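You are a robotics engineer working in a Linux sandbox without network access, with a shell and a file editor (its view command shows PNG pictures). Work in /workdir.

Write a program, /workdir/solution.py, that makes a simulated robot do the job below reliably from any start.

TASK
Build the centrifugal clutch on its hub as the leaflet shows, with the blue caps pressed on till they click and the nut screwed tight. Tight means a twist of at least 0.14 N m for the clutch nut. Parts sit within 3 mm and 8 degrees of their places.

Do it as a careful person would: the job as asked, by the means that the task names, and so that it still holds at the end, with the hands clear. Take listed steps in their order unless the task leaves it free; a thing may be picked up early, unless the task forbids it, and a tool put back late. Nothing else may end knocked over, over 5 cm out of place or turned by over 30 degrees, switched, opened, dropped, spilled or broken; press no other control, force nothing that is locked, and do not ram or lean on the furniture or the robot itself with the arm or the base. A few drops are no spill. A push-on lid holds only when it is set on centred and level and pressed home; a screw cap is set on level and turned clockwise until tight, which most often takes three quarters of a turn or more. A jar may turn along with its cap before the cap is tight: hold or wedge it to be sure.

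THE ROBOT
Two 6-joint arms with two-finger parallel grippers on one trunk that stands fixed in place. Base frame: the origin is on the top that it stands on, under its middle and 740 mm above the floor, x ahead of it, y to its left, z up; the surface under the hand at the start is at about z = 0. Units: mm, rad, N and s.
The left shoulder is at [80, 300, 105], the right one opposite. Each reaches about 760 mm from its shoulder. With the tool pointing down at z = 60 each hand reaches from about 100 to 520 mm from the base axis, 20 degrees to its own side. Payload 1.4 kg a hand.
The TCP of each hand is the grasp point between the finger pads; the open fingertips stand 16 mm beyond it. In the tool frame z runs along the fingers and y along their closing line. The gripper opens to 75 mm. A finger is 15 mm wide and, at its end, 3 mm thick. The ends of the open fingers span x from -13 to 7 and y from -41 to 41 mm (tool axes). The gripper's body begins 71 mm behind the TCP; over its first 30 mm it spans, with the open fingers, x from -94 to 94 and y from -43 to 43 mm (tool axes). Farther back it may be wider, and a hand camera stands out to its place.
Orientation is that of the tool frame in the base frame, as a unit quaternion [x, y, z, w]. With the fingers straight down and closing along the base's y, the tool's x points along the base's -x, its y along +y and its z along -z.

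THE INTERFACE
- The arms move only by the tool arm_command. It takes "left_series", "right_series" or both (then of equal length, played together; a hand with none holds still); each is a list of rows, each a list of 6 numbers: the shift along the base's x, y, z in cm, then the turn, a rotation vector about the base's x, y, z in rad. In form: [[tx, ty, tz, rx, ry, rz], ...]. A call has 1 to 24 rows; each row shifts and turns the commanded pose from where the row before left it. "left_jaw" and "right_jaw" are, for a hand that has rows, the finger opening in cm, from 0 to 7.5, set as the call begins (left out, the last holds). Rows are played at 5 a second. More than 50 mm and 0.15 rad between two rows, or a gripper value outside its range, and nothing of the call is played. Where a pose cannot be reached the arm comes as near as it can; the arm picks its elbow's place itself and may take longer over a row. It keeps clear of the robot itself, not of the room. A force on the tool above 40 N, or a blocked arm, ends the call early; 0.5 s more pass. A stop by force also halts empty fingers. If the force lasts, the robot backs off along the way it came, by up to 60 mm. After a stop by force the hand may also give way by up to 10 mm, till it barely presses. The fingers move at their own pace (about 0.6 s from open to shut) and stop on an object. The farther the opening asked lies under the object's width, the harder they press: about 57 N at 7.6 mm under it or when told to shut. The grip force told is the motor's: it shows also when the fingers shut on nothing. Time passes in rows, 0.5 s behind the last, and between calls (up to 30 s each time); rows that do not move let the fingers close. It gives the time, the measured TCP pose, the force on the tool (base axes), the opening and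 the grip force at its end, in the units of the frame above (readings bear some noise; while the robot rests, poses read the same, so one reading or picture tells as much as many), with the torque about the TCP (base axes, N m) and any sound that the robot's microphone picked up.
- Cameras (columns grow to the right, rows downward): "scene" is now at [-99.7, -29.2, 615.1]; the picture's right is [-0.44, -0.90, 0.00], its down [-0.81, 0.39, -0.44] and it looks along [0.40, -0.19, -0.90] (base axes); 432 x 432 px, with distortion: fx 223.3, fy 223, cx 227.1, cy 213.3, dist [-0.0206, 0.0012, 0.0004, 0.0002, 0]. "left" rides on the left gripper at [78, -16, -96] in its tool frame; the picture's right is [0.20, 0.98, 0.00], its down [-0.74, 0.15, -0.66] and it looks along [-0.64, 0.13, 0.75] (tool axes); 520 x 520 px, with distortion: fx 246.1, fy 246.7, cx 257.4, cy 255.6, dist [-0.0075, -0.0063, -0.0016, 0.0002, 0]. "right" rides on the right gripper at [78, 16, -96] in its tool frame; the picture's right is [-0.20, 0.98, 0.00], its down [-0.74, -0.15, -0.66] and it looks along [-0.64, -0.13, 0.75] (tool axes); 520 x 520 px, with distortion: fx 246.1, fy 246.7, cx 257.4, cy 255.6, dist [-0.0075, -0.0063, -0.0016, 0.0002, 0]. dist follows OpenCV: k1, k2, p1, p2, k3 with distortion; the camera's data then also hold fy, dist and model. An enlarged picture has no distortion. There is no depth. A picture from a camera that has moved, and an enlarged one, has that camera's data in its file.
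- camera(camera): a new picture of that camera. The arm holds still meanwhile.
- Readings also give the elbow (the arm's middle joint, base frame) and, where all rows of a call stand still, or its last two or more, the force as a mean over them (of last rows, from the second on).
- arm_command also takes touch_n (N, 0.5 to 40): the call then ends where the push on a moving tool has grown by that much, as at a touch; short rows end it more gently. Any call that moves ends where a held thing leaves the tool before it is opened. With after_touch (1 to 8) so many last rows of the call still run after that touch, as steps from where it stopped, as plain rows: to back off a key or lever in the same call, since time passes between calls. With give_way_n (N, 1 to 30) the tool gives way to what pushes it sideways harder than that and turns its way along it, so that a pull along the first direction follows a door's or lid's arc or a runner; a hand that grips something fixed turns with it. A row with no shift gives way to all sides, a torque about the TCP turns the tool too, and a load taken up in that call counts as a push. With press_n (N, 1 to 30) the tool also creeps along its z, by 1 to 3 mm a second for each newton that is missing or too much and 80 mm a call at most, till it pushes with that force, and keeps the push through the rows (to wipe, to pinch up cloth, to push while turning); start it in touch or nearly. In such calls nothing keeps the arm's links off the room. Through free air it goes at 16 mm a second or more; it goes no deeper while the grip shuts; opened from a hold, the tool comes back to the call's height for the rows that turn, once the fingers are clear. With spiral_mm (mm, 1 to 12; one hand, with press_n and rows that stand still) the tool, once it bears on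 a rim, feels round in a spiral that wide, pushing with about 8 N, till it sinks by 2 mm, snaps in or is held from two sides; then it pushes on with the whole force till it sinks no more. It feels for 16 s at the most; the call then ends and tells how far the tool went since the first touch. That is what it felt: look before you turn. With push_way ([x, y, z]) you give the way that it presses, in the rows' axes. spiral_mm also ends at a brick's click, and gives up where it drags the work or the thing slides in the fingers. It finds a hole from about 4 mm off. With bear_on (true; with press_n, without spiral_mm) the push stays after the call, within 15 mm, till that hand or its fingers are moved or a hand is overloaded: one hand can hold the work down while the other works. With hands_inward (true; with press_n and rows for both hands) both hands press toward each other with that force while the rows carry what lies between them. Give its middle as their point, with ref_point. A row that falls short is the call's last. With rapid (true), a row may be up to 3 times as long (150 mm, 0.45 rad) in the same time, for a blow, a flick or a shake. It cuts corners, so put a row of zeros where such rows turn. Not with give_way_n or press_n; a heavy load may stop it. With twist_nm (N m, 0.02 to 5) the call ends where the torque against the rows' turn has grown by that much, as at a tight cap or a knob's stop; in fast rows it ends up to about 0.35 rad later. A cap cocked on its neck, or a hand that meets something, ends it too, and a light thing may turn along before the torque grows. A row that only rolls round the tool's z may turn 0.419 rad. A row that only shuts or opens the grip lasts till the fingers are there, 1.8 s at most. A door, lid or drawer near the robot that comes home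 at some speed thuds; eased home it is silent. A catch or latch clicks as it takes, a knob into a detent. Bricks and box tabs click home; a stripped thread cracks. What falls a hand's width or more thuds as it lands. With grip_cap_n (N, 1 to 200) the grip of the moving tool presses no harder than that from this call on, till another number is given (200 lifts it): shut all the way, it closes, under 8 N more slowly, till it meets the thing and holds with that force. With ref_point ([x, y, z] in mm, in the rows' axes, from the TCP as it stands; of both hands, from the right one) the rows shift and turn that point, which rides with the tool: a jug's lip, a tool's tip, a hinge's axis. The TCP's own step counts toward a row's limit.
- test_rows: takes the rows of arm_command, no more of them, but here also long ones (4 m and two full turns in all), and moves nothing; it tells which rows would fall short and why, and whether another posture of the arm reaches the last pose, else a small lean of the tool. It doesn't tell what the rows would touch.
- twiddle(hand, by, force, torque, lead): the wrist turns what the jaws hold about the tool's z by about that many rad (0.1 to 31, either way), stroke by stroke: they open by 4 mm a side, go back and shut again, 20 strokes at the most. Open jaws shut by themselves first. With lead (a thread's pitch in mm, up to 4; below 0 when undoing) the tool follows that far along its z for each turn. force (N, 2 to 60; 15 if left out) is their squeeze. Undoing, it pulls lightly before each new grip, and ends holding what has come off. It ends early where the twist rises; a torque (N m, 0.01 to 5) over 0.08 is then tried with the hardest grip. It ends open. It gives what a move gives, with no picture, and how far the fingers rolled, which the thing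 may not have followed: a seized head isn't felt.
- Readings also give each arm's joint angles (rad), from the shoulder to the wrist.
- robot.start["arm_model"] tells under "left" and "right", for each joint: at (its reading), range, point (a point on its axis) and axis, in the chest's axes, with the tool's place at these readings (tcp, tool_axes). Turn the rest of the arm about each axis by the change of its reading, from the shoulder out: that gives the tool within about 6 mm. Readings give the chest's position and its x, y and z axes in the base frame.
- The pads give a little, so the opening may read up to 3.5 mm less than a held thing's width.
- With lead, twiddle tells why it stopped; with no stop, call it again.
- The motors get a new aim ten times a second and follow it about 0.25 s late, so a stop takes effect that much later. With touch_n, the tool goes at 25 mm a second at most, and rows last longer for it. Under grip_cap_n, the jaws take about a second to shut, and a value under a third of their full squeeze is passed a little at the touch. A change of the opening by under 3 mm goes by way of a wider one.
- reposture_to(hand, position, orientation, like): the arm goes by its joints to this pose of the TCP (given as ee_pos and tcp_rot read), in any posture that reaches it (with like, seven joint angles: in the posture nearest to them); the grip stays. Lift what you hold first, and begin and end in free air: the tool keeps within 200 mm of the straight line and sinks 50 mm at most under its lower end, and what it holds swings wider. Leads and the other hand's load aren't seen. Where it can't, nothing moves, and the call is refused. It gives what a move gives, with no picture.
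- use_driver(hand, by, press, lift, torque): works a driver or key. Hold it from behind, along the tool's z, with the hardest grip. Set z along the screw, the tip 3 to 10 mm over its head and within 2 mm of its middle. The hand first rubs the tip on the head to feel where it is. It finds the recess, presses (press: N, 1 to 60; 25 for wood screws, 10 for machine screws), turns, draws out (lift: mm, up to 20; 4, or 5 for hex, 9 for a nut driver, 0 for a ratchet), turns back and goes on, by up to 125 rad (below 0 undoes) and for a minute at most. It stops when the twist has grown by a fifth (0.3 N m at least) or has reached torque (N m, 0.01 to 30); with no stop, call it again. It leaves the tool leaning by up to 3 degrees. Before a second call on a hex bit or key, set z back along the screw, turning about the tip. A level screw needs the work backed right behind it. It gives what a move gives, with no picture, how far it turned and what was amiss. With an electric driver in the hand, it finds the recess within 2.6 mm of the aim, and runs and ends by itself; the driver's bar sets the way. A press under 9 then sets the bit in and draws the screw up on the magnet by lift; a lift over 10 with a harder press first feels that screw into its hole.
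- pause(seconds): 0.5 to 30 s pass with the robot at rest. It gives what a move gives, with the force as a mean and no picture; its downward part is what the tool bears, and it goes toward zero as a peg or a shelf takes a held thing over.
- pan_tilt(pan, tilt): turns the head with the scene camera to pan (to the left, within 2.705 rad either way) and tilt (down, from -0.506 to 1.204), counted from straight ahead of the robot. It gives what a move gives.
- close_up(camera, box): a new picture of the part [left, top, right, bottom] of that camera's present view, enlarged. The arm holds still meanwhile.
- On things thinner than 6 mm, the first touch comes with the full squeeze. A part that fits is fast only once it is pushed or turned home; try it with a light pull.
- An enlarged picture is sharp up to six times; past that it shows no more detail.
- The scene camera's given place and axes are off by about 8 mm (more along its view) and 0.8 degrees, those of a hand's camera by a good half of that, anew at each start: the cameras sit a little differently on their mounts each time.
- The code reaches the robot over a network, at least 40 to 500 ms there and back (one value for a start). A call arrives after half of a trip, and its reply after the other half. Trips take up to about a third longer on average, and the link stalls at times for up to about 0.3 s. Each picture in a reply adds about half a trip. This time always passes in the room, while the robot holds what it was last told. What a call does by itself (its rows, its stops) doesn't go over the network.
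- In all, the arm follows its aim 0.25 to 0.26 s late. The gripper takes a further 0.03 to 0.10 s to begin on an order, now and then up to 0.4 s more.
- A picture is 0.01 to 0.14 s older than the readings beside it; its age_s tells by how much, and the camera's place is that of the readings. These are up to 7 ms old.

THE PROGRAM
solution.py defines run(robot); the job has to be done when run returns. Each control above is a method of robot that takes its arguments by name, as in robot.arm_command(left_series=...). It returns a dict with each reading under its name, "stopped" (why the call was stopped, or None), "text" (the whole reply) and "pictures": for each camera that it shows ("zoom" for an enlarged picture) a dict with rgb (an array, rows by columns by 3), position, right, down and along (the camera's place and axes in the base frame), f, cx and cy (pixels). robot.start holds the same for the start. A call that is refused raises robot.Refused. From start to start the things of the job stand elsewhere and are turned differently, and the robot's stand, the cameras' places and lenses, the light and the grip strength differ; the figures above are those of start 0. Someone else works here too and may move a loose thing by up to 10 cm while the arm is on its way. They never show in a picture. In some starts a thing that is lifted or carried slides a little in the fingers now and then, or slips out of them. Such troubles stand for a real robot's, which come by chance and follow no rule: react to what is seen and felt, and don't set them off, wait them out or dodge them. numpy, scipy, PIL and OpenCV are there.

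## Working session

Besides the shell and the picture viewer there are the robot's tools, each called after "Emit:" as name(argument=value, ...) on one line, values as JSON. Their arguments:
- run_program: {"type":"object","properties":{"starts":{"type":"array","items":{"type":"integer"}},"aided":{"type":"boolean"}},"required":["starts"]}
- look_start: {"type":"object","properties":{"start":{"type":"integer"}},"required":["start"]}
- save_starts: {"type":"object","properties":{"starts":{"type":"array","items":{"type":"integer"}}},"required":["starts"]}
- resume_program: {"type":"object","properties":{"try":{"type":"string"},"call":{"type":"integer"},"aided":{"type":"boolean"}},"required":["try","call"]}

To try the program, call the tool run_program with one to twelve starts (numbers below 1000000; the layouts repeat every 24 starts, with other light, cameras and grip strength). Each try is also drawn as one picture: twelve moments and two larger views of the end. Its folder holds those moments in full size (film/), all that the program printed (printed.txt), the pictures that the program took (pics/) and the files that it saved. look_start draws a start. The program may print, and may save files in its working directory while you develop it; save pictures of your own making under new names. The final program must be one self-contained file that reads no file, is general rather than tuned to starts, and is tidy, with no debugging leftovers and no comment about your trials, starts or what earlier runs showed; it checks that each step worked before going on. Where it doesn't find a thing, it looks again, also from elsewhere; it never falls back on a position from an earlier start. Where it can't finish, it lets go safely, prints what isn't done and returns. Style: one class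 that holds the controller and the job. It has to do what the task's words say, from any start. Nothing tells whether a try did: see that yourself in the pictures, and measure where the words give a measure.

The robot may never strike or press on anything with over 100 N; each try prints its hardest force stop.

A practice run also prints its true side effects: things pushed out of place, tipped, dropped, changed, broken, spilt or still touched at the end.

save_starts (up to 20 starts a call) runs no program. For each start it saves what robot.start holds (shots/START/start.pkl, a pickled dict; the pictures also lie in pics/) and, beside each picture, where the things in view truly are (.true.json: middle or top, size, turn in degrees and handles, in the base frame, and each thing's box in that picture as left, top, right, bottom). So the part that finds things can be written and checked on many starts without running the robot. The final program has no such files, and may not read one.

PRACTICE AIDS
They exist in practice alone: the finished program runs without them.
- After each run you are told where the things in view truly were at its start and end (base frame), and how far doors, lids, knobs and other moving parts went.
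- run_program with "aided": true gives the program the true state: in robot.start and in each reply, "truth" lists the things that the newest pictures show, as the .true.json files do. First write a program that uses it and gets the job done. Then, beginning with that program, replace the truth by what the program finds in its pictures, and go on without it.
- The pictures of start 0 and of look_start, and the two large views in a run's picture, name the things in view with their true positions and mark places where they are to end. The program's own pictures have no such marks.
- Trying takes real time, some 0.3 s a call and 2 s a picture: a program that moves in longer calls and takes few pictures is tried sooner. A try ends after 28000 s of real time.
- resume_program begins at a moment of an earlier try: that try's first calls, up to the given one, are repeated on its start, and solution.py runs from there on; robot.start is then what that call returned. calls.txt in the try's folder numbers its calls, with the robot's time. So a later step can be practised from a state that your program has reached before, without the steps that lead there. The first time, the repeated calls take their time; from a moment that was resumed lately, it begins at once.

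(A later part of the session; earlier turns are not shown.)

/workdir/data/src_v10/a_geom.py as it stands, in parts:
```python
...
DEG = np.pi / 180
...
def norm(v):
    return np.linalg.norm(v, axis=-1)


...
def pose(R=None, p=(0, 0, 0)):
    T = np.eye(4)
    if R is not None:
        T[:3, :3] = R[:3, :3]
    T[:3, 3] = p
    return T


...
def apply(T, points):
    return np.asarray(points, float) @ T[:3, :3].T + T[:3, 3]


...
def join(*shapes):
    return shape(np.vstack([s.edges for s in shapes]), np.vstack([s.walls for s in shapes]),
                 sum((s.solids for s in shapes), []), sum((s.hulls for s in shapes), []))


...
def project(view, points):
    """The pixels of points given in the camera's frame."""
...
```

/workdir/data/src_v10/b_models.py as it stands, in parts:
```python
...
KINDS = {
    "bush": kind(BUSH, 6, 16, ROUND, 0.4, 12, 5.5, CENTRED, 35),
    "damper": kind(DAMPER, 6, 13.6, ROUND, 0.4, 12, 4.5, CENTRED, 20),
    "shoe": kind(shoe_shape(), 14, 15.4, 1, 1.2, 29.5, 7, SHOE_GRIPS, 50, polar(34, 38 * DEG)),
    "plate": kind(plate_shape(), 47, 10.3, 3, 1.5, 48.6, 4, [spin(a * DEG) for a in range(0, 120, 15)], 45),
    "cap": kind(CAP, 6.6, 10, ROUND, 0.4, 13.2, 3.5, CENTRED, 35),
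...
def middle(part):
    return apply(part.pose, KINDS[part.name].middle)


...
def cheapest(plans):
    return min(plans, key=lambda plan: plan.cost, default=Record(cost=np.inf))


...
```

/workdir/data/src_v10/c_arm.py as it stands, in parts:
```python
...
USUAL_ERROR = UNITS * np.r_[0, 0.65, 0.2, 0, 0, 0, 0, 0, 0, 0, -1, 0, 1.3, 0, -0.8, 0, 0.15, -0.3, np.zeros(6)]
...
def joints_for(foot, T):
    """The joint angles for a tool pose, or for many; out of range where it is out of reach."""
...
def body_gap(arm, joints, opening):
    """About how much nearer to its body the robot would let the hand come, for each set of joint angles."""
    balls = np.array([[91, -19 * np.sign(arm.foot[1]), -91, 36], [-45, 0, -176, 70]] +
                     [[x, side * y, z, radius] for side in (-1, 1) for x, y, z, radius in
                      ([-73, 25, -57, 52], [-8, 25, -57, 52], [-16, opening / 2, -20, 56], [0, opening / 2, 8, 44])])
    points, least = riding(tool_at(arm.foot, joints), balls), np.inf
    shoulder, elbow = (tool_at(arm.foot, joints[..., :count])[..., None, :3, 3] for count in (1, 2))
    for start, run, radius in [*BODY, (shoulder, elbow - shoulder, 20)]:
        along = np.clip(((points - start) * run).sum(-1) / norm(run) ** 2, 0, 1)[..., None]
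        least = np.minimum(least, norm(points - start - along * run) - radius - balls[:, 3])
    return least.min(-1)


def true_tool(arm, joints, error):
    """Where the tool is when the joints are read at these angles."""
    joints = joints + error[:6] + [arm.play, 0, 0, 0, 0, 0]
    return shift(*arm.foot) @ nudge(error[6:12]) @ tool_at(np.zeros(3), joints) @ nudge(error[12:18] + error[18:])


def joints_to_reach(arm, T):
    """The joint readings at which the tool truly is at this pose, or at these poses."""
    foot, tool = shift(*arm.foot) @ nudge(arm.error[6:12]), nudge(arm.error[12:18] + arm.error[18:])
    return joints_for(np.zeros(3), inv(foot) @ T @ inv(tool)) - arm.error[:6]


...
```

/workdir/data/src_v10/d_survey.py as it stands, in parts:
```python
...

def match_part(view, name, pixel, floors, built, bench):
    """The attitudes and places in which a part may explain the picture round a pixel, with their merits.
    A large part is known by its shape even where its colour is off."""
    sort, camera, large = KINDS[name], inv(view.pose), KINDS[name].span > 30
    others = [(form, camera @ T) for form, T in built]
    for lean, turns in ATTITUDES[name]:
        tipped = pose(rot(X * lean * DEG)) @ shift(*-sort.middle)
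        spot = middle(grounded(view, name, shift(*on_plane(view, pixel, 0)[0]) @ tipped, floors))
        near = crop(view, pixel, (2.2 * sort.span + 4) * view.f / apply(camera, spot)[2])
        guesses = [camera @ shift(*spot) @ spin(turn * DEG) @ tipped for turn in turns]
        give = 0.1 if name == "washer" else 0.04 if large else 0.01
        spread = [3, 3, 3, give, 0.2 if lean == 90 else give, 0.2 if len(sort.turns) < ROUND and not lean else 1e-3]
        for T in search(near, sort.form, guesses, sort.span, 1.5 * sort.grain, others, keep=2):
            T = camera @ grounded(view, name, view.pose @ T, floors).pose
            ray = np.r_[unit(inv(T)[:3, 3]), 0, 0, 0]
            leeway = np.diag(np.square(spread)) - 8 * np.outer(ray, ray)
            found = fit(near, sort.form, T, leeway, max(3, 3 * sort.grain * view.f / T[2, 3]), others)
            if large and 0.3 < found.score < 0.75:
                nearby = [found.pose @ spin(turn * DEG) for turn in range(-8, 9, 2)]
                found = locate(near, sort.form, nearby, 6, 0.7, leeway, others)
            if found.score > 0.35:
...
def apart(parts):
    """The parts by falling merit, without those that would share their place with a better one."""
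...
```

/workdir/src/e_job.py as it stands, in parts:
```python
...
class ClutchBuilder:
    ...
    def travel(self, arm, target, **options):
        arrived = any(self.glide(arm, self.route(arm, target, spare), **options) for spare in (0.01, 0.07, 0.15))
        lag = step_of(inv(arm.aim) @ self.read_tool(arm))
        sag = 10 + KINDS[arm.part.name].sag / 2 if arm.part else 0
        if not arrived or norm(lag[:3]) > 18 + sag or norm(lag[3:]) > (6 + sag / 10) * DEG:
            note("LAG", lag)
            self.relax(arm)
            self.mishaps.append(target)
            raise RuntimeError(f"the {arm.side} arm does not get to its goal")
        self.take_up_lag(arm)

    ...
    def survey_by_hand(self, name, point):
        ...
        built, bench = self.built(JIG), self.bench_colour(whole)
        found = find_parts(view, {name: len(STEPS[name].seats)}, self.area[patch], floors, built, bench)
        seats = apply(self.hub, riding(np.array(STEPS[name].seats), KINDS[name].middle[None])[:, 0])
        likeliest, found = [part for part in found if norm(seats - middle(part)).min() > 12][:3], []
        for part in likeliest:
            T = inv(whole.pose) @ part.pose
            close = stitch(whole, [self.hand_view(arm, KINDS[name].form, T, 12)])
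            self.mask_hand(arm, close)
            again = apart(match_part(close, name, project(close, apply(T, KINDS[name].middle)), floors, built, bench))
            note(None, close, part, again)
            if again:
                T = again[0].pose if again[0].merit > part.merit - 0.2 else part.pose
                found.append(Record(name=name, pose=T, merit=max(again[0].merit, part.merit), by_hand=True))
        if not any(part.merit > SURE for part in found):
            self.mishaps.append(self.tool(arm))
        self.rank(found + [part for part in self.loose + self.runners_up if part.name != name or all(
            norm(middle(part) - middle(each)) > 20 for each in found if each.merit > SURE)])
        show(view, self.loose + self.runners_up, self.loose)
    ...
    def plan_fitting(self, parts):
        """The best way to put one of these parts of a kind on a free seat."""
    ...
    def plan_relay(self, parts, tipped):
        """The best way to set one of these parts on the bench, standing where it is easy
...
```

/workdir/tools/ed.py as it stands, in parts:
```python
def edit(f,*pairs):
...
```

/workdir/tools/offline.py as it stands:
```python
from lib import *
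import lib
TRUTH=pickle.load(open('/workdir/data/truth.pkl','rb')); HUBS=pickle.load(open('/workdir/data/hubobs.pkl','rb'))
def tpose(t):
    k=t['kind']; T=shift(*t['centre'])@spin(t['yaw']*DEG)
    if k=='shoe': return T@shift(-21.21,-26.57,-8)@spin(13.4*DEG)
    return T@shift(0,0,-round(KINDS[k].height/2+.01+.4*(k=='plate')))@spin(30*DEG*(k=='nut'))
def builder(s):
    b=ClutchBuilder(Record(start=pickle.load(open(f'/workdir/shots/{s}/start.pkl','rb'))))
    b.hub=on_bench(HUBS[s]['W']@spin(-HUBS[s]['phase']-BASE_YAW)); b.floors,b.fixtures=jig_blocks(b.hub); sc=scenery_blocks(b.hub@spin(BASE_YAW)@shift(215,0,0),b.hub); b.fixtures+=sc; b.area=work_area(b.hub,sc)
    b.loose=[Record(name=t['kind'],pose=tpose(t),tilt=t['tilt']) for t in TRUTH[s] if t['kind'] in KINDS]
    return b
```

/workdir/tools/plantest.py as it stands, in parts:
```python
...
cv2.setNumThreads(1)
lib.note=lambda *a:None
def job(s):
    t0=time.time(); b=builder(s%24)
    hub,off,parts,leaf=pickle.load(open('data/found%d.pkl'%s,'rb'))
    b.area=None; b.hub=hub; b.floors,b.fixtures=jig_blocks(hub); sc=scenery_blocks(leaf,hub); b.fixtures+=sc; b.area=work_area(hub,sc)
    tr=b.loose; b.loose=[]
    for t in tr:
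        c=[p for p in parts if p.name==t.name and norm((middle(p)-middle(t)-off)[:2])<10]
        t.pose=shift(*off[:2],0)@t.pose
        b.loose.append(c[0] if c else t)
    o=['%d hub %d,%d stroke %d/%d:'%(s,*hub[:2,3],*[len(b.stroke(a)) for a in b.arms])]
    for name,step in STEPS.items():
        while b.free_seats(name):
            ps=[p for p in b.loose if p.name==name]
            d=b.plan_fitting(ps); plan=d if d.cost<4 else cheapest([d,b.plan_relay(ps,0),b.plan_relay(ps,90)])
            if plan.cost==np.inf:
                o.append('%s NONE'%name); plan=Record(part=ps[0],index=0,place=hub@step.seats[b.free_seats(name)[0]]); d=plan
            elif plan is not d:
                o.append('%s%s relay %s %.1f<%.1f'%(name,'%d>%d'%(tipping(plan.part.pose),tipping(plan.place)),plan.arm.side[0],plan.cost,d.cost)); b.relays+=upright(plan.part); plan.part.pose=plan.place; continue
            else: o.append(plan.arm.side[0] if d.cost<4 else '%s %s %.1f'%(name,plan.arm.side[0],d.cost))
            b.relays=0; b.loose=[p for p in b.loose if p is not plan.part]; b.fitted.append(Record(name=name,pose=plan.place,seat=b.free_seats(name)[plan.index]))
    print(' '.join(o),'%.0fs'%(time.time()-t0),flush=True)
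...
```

```bash
cd /workdir && python3 - <<'E'
import sys; sys.path.insert(0,'tools')
from ed import edit
edit('src/c_arm.py',
'''    """About how much nearer to its body the robot would let the hand come, for each set of joint angles."""
''','''    """About how much nearer to its body the hand may come, for each set of joint readings.
    The robot keeps clear by the readings alone, so the hand's true place is checked as well."""
    joints = np.array([joints, joints_for(arm.foot, true_tool(arm, joints, arm.error))])
''',
'''    return least.min(-1)
''','''    return least.min((0, -1))
''')
edit('src/d_survey.py',
'def match_part(view, name, pixel, floors, built, bench):','def match_part(view, name, pixel, floors, built, bench, keep=2):',
'1.5 * sort.grain, others, keep=2):','1.5 * sort.grain, others, keep):')
edit('src/e_job.py',
'''            again = apart(match_part(close, name, project(close, apply(T, KINDS[name].middle)), floors, built, bench))
''','''            pixel = project(close, apply(T, KINDS[name].middle))
            again = apart(match_part(close, name, pixel, floors, built, bench, keep=10))
''',
'''        if not arrived or norm(lag[:3]) > 18 + sag or norm(lag[3:]) > (6 + sag / 10) * DEG:
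''','''        touching = norm(self.reading[arm.side + "_torque"]) > 1
        if not arrived or touching or norm(lag[:3]) > 18 + sag or norm(lag[3:]) > (6 + sag / 10) * DEG:
''')
E
grep -n "body_gap" src/*.py | cut -c1-160; OMP_NUM_THREADS=1 timeout 570 python3 tools/plantest.py
```

```text
src/c_arm.py:60:def body_gap(arm, joints, opening):
src/e_job.py:92:        if body_gap(arm, joints_for(arm.foot, way), self.opening(arm)).min() > NEAR_BODY:
src/e_job.py:136:                       body_gap(arm, across, self.opening(arm)).min() / 20 - 0.5)
src/e_job.py:142:        if not allowed and body_gap(arm, routes[0][-1], self.opening(arm)) < NEAR_BODY:
src/e_job.py:492:                            + crowding(body_gap(arm, postures, opening).min(0) / 8)
1 hub 317,73 stroke 44/0: l l l l l l l l r r l l l bearing l 4.2 r l l 7s
0 hub 312,-136 stroke 0/44: r l r r r r r r shoe r 4.8 r r r r r r washer0>0 relay l 4.9<5.4 r r 14s
3 hub 304,169 stroke 44/0: l l l l l damper l 6.7 l l l l l l l l r l l 7s
2 hub 267,-82 stroke 19/44: l l bush90>0 relay l 2.7<inf r r r r l r shoe r 4.6 r r l l r r l r 16s
5 hub 295,-24 stroke 44/44: l l bush0>0 relay l 4.7<5.5 r r l r l l l r r l l r r l nut0>0 relay l 2.4<inf r 7s
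6 hub 307,-132 stroke 0/45: r l l r r r r r r r r l cap0>0 relay l 2.6<4.1 r bearing r 4.8 r r r 7s
7 hub 307,-73 stroke 0/44: l bush90>0 relay r 2.7<inf r bush90>0 relay l 6.5<inf r l r l l r r r r r r bearing l 5.2 r r nut0>0 relay l 6.7<inf r 16s
8 hub 324,-78 stroke 0/44: r r r l l damper0>0 relay r 4.2<4.4 r r r shoe0>0 relay r 5.2<inf r r r l r r r r nut0>0 relay l 2.4<inf r 14s
10 hub 310,-136 stroke 0/45: r r r r r r r r r r r r cap90>0 relay l 5.0<inf r r r r r 9s
11 hub 294,68 stroke 44/14: l r l l l damper l 6.2 l l r r l l l l r l l 7s
9 hub 302,79 stroke 44/0: l l l l l damper90>90 relay l 9.6<inf damper90>0 relay r 3.1<inf l l r l r l l cap180>90 relay l 7.0<inf cap90>0 relay r 3.5<inf l l r l nut0>0 relay l 5.7<10.3 l 22s
13 hub 315,-75 stroke 0/44: r r l r r r r r r r l l l r r washer l 4.9 r 6s
12 hub 310,70 stroke 44/0: l l bush90>0 relay l 5.2<inf r l l l l l shoe0>0 relay r 4.2<inf l l l l cap180>90 relay r 8.2<inf cap90>0 relay l 3.5<inf r l r l l 24s
14 hub 271,313 stroke 45/0: l l l l l l l l shoe0>0 relay l 6.5<7.4 l l l l l l l l l 12s
15 hub 313,-27 stroke 41/44: l l l l r l l r shoe0>0 relay r 4.9<inf l r r l cap r 4.1 r r l r 13s
16 hub 314,-146 stroke 0/44: r l l r r l r shoe r 4.0 shoe r 4.1 r r l cap0>0 relay l 2.8<5.5 r r r r r 21s
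17 hub 319,-134 stroke 0/44: r l l r r damper90>0 relay r 3.4<inf r r r r r r l r r r r r 11s
18 hub 305,151 stroke 44/0: l l l l l l l l l l l l l l l l l 6s
20 hub 315,-33 stroke 37/44: r l l r l l l r l r r l r bearing r 4.4 r r r 6s
21 hub 321,-122 stroke 0/45: r r r r r r r r r r r l r bearing0>0 relay l 5.1<7.1 r r r nut0>0 relay l 2.5<inf r 7s
19 hub 313,-42 stroke 31/44: l l bush90>0 relay l 4.0<inf r l r damper90>90 relay l 7.6<inf damper90>0 relay l 3.7<inf r l r r r r l l r r l r 18s
22 hub 319,-128 stroke 0/44: r r r r l l r shoe r 4.8 shoe0>0 relay r 7.9<inf r r r r r r r r r 18s
23 hub 314,-131 stroke 0/45: r l l r r damper90>0 relay r 7.5<inf r r r shoe0>0 relay l 13.1<inf r r r r r bearing0>0 relay l 5.0<7.1 r r r nut0>0 relay l 2.4<inf r 17s
```

```bash
cd /workdir && sed 's/    tr=b.loose; b.loose=\[\]/    for a in b.arms: a.error[3]+=SG*7*DEG; a.error[6]+=SG*30; a.error[4]-=SG*2*DEG\n    tr=b.loose; b.loose=[]/; s/^lib.note=/import os; SG=float(os.environ["SG"])\nlib.note=/' tools/plantest.py > tools/plantest2.py; for g in 1 -1; do echo sign $g; SG=$g OMP_NUM_THREADS=1 timeout 280 python3 tools/plantest2.py 1 2 7 8 10 12 14 15 19 23 | cut -c1-260; done
```

```text
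sign 1
1 hub 317,73 stroke 44/33: r l l l l l l l r r l l r l r l l 7s
2 hub 267,-82 stroke 44/44: l l bush90>0 relay l 2.7<inf r r r r l r shoe r 4.6 r r l r r r l r 17s
7 hub 307,-73 stroke 42/44: l bush90>0 relay r 2.8<inf r bush90>0 relay l 6.5<inf r l l r l r r r r r r bearing0>0 relay l 4.8<4.8 r r l nut NONE 17s
8 hub 324,-78 stroke 0/44: r r l l l damper0>0 relay r 4.2<4.4 r r r shoe0>0 relay r 5.3<inf r r r l l r r r nut0>0 relay l 2.4<inf r 15s
10 hub 310,-136 stroke 0/44: r r l r r r r r r r r r cap90>0 relay l 5.0<inf r bearing0>0 relay l 5.0<7.3 r r r r 9s
14 hub 271,313 stroke 45/0: l l l l l l l l shoe0>0 relay l 6.4<7.3 l l l l l l l l l 12s
12 hub 310,70 stroke 44/43: r l bush90>0 relay l 5.3<inf l l l l l r r l l l cap180>90 relay l 8.1<inf cap90>0 relay r 3.2<inf r l r l l 18s
15 hub 313,-27 stroke 44/44: l l bush0>0 relay l 3.5<4.3 r l l r r l shoe0>0 relay r 5.0<inf l r r l r r r l nut0>0 relay l 2.5<7.5 r 15s
19 hub 313,-42 stroke 43/44: l l bush90>0 relay l 4.2<inf l l r damper90>90 relay r 7.7<inf damper90>0 relay l 3.1<inf l l r r r r l l r r l r 21s
23 hub 314,-131 stroke 0/44: r l r r r damper90>0 relay r 6.9<inf r r r shoe NONE r r r r bearing0>0 relay l 4.8<7.1 r r r nut0>0 relay l 2.5<inf r 18s
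sign -1
2 hub 267,-82 stroke 0/44: l r bush90>0 relay l 2.7<inf r r r r r r shoe r 4.5 r l r r bearing r 5.5 r l nut0>0 relay l 2.5<inf r 15s
1 hub 317,73 stroke 36/0: l l l l l l l shoe0>0 relay r 4.9<4.9 l shoe0>0 relay l 5.0<5.1 l r l l r bearing l 5.3 r l l 18s
8 hub 324,-78 stroke 0/36: r r r l l damper0>0 relay r 4.4<4.4 r r r shoe0>0 relay r 5.4<inf r r r l r bearing r 4.8 r r nut0>0 relay l 2.6<inf r 12s
7 hub 307,-73 stroke 0/39: l bush90>0 relay r 2.7<inf r bush90>0 relay l 6.5<inf r l r r r r shoe r 5.1 r r r r bearing0>0 relay l 6.1<7.1 bearing r 4.5 r washer0>0 relay l 5.7<5.7 r nut0>0 relay r 12.1<inf r 19s
10 hub 310,-136 stroke 0/44: r r r r l r r r r r r r cap90>0 relay l 4.9<inf r bearing r 4.5 r washer r 4.2 r 8s
14 hub 271,313 stroke 45/0: l l l l l l l l shoe0>0 relay r 6.7<inf l l l l l bearing l 4.2 l l l 11s
12 hub 310,70 stroke 38/0: l l bush90>0 relay l 5.2<inf l l l l l l shoe0>0 relay r 4.6<inf l l l r cap180>90 relay l 8.8<inf cap90>0 relay r 3.5<inf l bearing l 5.4 r l l 22s
15 hub 313,-27 stroke 0/24: l r l r l l l r shoe0>0 relay r 5.3<inf r r r l cap r 4.4 bearing r 5.2 r washer l 4.7 r 11s
19 hub 313,-42 stroke 0/30: l l bush90>0 relay l 4.0<inf r r l damper90>90 relay l 7.6<inf damper90>0 relay l 3.5<inf r l r r r r l l bearing r 5.1 r l r 18s
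23 hub 314,-131 stroke 0/44: r l l r r damper90>0 relay l 7.8<inf r r r shoe NONE r r r r bearing0>0 relay l 5.6<10.5 bearing r 4.1 r r nut0>0 relay l 2.5<inf r 15s
```

```bash
cd /workdir && cat > tools/t7.py <<'E'
from offline import *
lib.note=lambda *a:None
new=lib.body_gap
src=open('/workdir/data/src_v10/c_arm.py').read(); i=src.index('def body_gap'); exec(src[i:src.index('def true_tool')].replace('def body_gap','def old_gap'),lib.__dict__)
def near(b): return sorted(b.loose,key=lambda p:min(norm((middle(p)-q)[:2]) for q in ([60,230,0],[60,-230,0],[60,370,0],[60,-370,0],[0,0,0])))[:2]
for s in (7,2,10,14,15,0,1):
  b=builder(s)
  for p in near(b):
    out=[]
    for sg in (-1,0,.5,1):
        for a in b.arms: a.error=USUAL_ERROR.copy(); a.error[3]+=sg*7*DEG; a.error[6]+=sg*30; a.error[4]-=sg*2*DEG
        r=[]
        for lib.body_gap in (lib.old_gap,new):
            pl=cheapest([b.plan_fitting([p]),b.plan_relay([p],0)])
            r.append('%.1f'%pl.cost+(' g%.0f'%new(pl.arm,joints_to_reach(pl.arm,p.pose@pl.taking),pl.width+11) if pl.cost<np.inf else ''))
        out.append(' > '.join(r))
    print(s,p.name,middle(p).round(),' | '.join(out),flush=True)
E
cd tools; OMP_NUM_THREADS=1 timeout 570 python3 t7.py
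```

```text
7 nut [ 63. 165.   8.] 2.0 g-20 > 8.7 g-1 | 5.4 g3 > 5.4 g3 | 2.7 g-8 > 7.0 g-1 | 2.0 g-11 > 7.0 g-1
7 plate [ 186. -397.    5.] 0.9 g28 > 1.0 g28 | 1.0 g28 > 1.0 g28 | 1.0 g26 > 1.0 g26 | 1.1 g24 > 1.1 g24
2 bush [ 50. 134.   8.] 0.9 g13 > 1.3 g21 | 0.9 g30 > 0.9 g30 | 1.0 g25 > 1.0 g25 | 1.2 g15 > 1.3 g17
2 shoe [ 81. -75.   8.] 3.1 g5 > 3.1 g30 | 2.7 g35 > 2.7 g35 | 2.7 g33 > 2.7 g33 | 2.7 g33 > 2.7 g33
10 bush [ 75. 149.   8.] 1.0 g-1 > 1.9 g14 | 2.0 g12 > 2.0 g12 | 1.4 g19 > 1.8 g19 | 1.3 g16 > 1.6 g19
10 bearing [ 52. -85.  24.] 0.8 g16 > 1.1 g21 | 1.0 g21 > 1.0 g21 | 1.0 g14 > 1.4 g16 | 0.9 g15 > 1.4 g16
14 shoe [ 47. 158.   8.] 4.6 g2 > 7.4 g2 | 5.6 g-0 > 7.0 g-0 | 3.1 g-0 > 7.0 g-0 | 3.0 g-0 > 7.0 g-0
14 cap [139. 391.   5.] 0.6 g15 > 1.1 g15 | 0.9 g15 > 1.1 g15 | 1.0 g15 > 1.1 g15 | 0.6 g5 > 1.1 g15
15 cap [ 15. 176.   5.] 1.3 g7 > 2.1 g11 | 1.5 g7 > 1.9 g9 | 0.4 g-0 > 1.8 g9 | 0.4 g-3 > 1.8 g9
15 bush [141. 235.   8.] 2.8 g0 > 3.4 g14 | 3.2 g14 > 3.4 g14 | 3.3 g17 > 3.4 g17 | 3.3 g17 > 3.4 g17
0 cap [106. 170.   5.] 0.6 g-4 > 1.5 g14 | 1.0 g15 > 1.1 g18 | 0.7 g15 > 1.1 g18 | 0.6 g15 > 1.1 g15
0 shoe [ 165. -340.    8.] 4.3 g5 > 5.7 g14 | 5.5 g14 > 5.6 g14 | 6.0 g12 > 6.0 g12 | 6.5 g10 > 6.5 g10
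1 bush [ 89. 133.   8.] 1.0 g25 > 1.0 g25 | 0.9 g35 > 0.9 g35 | 0.8 g35 > 0.9 g35 | 1.0 g30 > 1.0 g30
1 shoe [129.  13.   8.] 2.7 g25 > 2.8 g25 | 2.8 g25 > 2.8 g25 | 2.8 g25 > 2.8 g25 | 2.9 g24 > 2.9 g24
```

```bash
cd /workdir && python3 - <<'E'
import sys; sys.path.insert(0,'tools')
from ed import edit
edit('src/c_arm.py',
'''    return least.min((0, -1))
''','''    slimmer = 13 * (balls[:, 2] > -30)  # the fingertips need less room than the robot leaves for them
    return np.minimum(least[0], least[1] + slimmer).min(-1)
''')
E
sed -n 58,76p src/c_arm.py; cd tools;  OMP_NUM_THREADS=1 timeout 400 python3 t7.py; cd ..; for g in 1 -1; do SG=$g OMP_NUM_THREADS=1 timeout 280 python3 tools/plantest2.py 7 14 | cut -c1-260; done; python3 tools/assemble.py dev
```

```text
def body_gap(arm, joints, opening):
    """About how much nearer to its body the hand may come, for each set of joint readings.
    The robot keeps clear by the readings alone, so the hand's true place is checked as well."""
    joints = np.array([joints, joints_for(arm.foot, true_tool(arm, joints, arm.error))])
    balls = np.array([[91, -19 * np.sign(arm.foot[1]), -91, 36], [-45, 0, -176, 70]] +
                     [[x, side * y, z, radius] for side in (-1, 1) for x, y, z, radius in
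                      ([-73, 25, -57, 52], [-8, 25, -57, 52], [-16, opening / 2, -20, 56], [0, opening / 2, 8, 44])])
    points, least = riding(tool_at(arm.foot, joints), balls), np.inf
    shoulder, elbow = (tool_at(arm.foot, joints[..., :count])[..., None, :3, 3] for count in (1, 2))
    for start, run, radius in [*BODY, (shoulder, elbow - shoulder, 20)]:
        along = np.clip(((points - start) * run).sum(-1) / norm(run) ** 2, 0, 1)[..., None]
        least = np.minimum(least, norm(points - start - along * run) - radius - balls[:, 3])
    slimmer = 13 * (balls[:, 2] > -30)  # the fingertips need less room than the robot leaves for them
    return np.minimum(least[0], least[1] + slimmer).min(-1)


def true_tool(arm, joints, error):
7 nut [ 63. 165.   8.] 2.0 g-7 > 4.3 g7 | 5.4 g3 > 5.4 g3 | 2.7 g5 > 3.1 g10 | 2.0 g2 > 3.1 g10
7 plate [ 186. -397.    5.] 0.9 g36 > 0.9 g36 | 1.0 g29 > 1.0 g29 | 1.0 g26 > 1.0 g26 | 1.1 g24 > 1.1 g24
2 bush [ 50. 134.   8.] 0.9 g17 > 1.1 g25 | 0.9 g31 > 0.9 g31 | 1.0 g25 > 1.0 g25 | 1.2 g22 > 1.2 g21
2 shoe [ 81. -75.   8.] 3.1 g5 > 3.1 g30 | 2.7 g36 > 2.7 g36 | 2.7 g33 > 2.7 g33 | 2.7 g33 > 2.7 g33
10 bush [ 75. 149.   8.] 1.0 g9 > 1.5 g20 | 2.0 g12 > 2.0 g12 | 1.4 g30 > 1.5 g30 | 1.3 g23 > 1.3 g29
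10 bearing [ 52. -85.  24.] 0.8 g27 > 0.9 g28 | 1.0 g21 > 1.0 g21 | 1.0 g22 > 1.0 g22 | 0.9 g24 > 0.9 g26
14 shoe [ 47. 158.   8.] 4.6 g15 > 4.9 g15 | 5.6 g3 > 5.6 g3 | 3.1 g11 > 3.9 g11 | 3.0 g11 > 3.9 g11
14 cap [139. 391.   5.] 0.6 g15 > 1.1 g15 | 0.9 g15 > 1.1 g15 | 1.0 g15 > 1.1 g15 | 0.6 g5 > 1.1 g15
15 cap [ 15. 176.   5.] 1.3 g16 > 1.3 g16 | 1.5 g11 > 1.6 g11 | 0.4 g8 > 1.0 g19 | 0.4 g3 > 0.9 g19
15 bush [141. 235.   8.] 2.8 g0 > 3.4 g19 | 3.2 g16 > 3.3 g18 | 3.3 g19 > 3.3 g19 | 3.3 g22 > 3.3 g22
0 cap [106. 170.   5.] 0.6 g3 > 0.9 g24 | 1.0 g17 > 1.0 g17 | 0.7 g23 > 0.7 g23 | 0.6 g28 > 0.6 g28
0 shoe [ 165. -340.    8.] 4.3 g5 > 5.7 g14 | 5.5 g14 > 5.6 g14 | 6.0 g12 > 6.0 g12 | 6.5 g10 > 6.5 g10
1 bush [ 89. 133.   8.] 1.0 g25 > 1.0 g25 | 0.9 g35 > 0.9 g35 | 0.8 g35 > 0.9 g35 | 1.0 g30 > 1.0 g30
1 shoe [129.  13.   8.] 2.7 g25 > 2.8 g25 | 2.8 g25 > 2.8 g25 | 2.8 g25 > 2.8 g25 | 2.9 g24 > 2.9 g24
14 hub 271,313 stroke 45/0: l l l l l l l l shoe l 4.5 l l l l l l l l 12s
7 hub 307,-73 stroke 42/44: l bush90>0 relay r 2.8<inf r bush90>0 relay l 6.5<inf r l l r l r r r r r r bearing0>0 relay l 4.8<4.8 r r l nut0>0 relay l 5.5<inf r 17s
14 hub 271,313 stroke 45/0: l l l l l l l l shoe0>0 relay r 5.1<inf l l l l l bearing l 4.2 l l l 11s
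7 hub 307,-73 stroke 0/39: l bush90>0 relay r 2.7<inf r bush90>0 relay l 6.5<inf r l r r r r shoe r 5.1 r r r r bearing0>0 relay l 6.1<7.1 bearing r 4.5 r washer0>0 relay l 5.7<5.7 r nut0>0 relay r 6.6<10.0 r 21s
```

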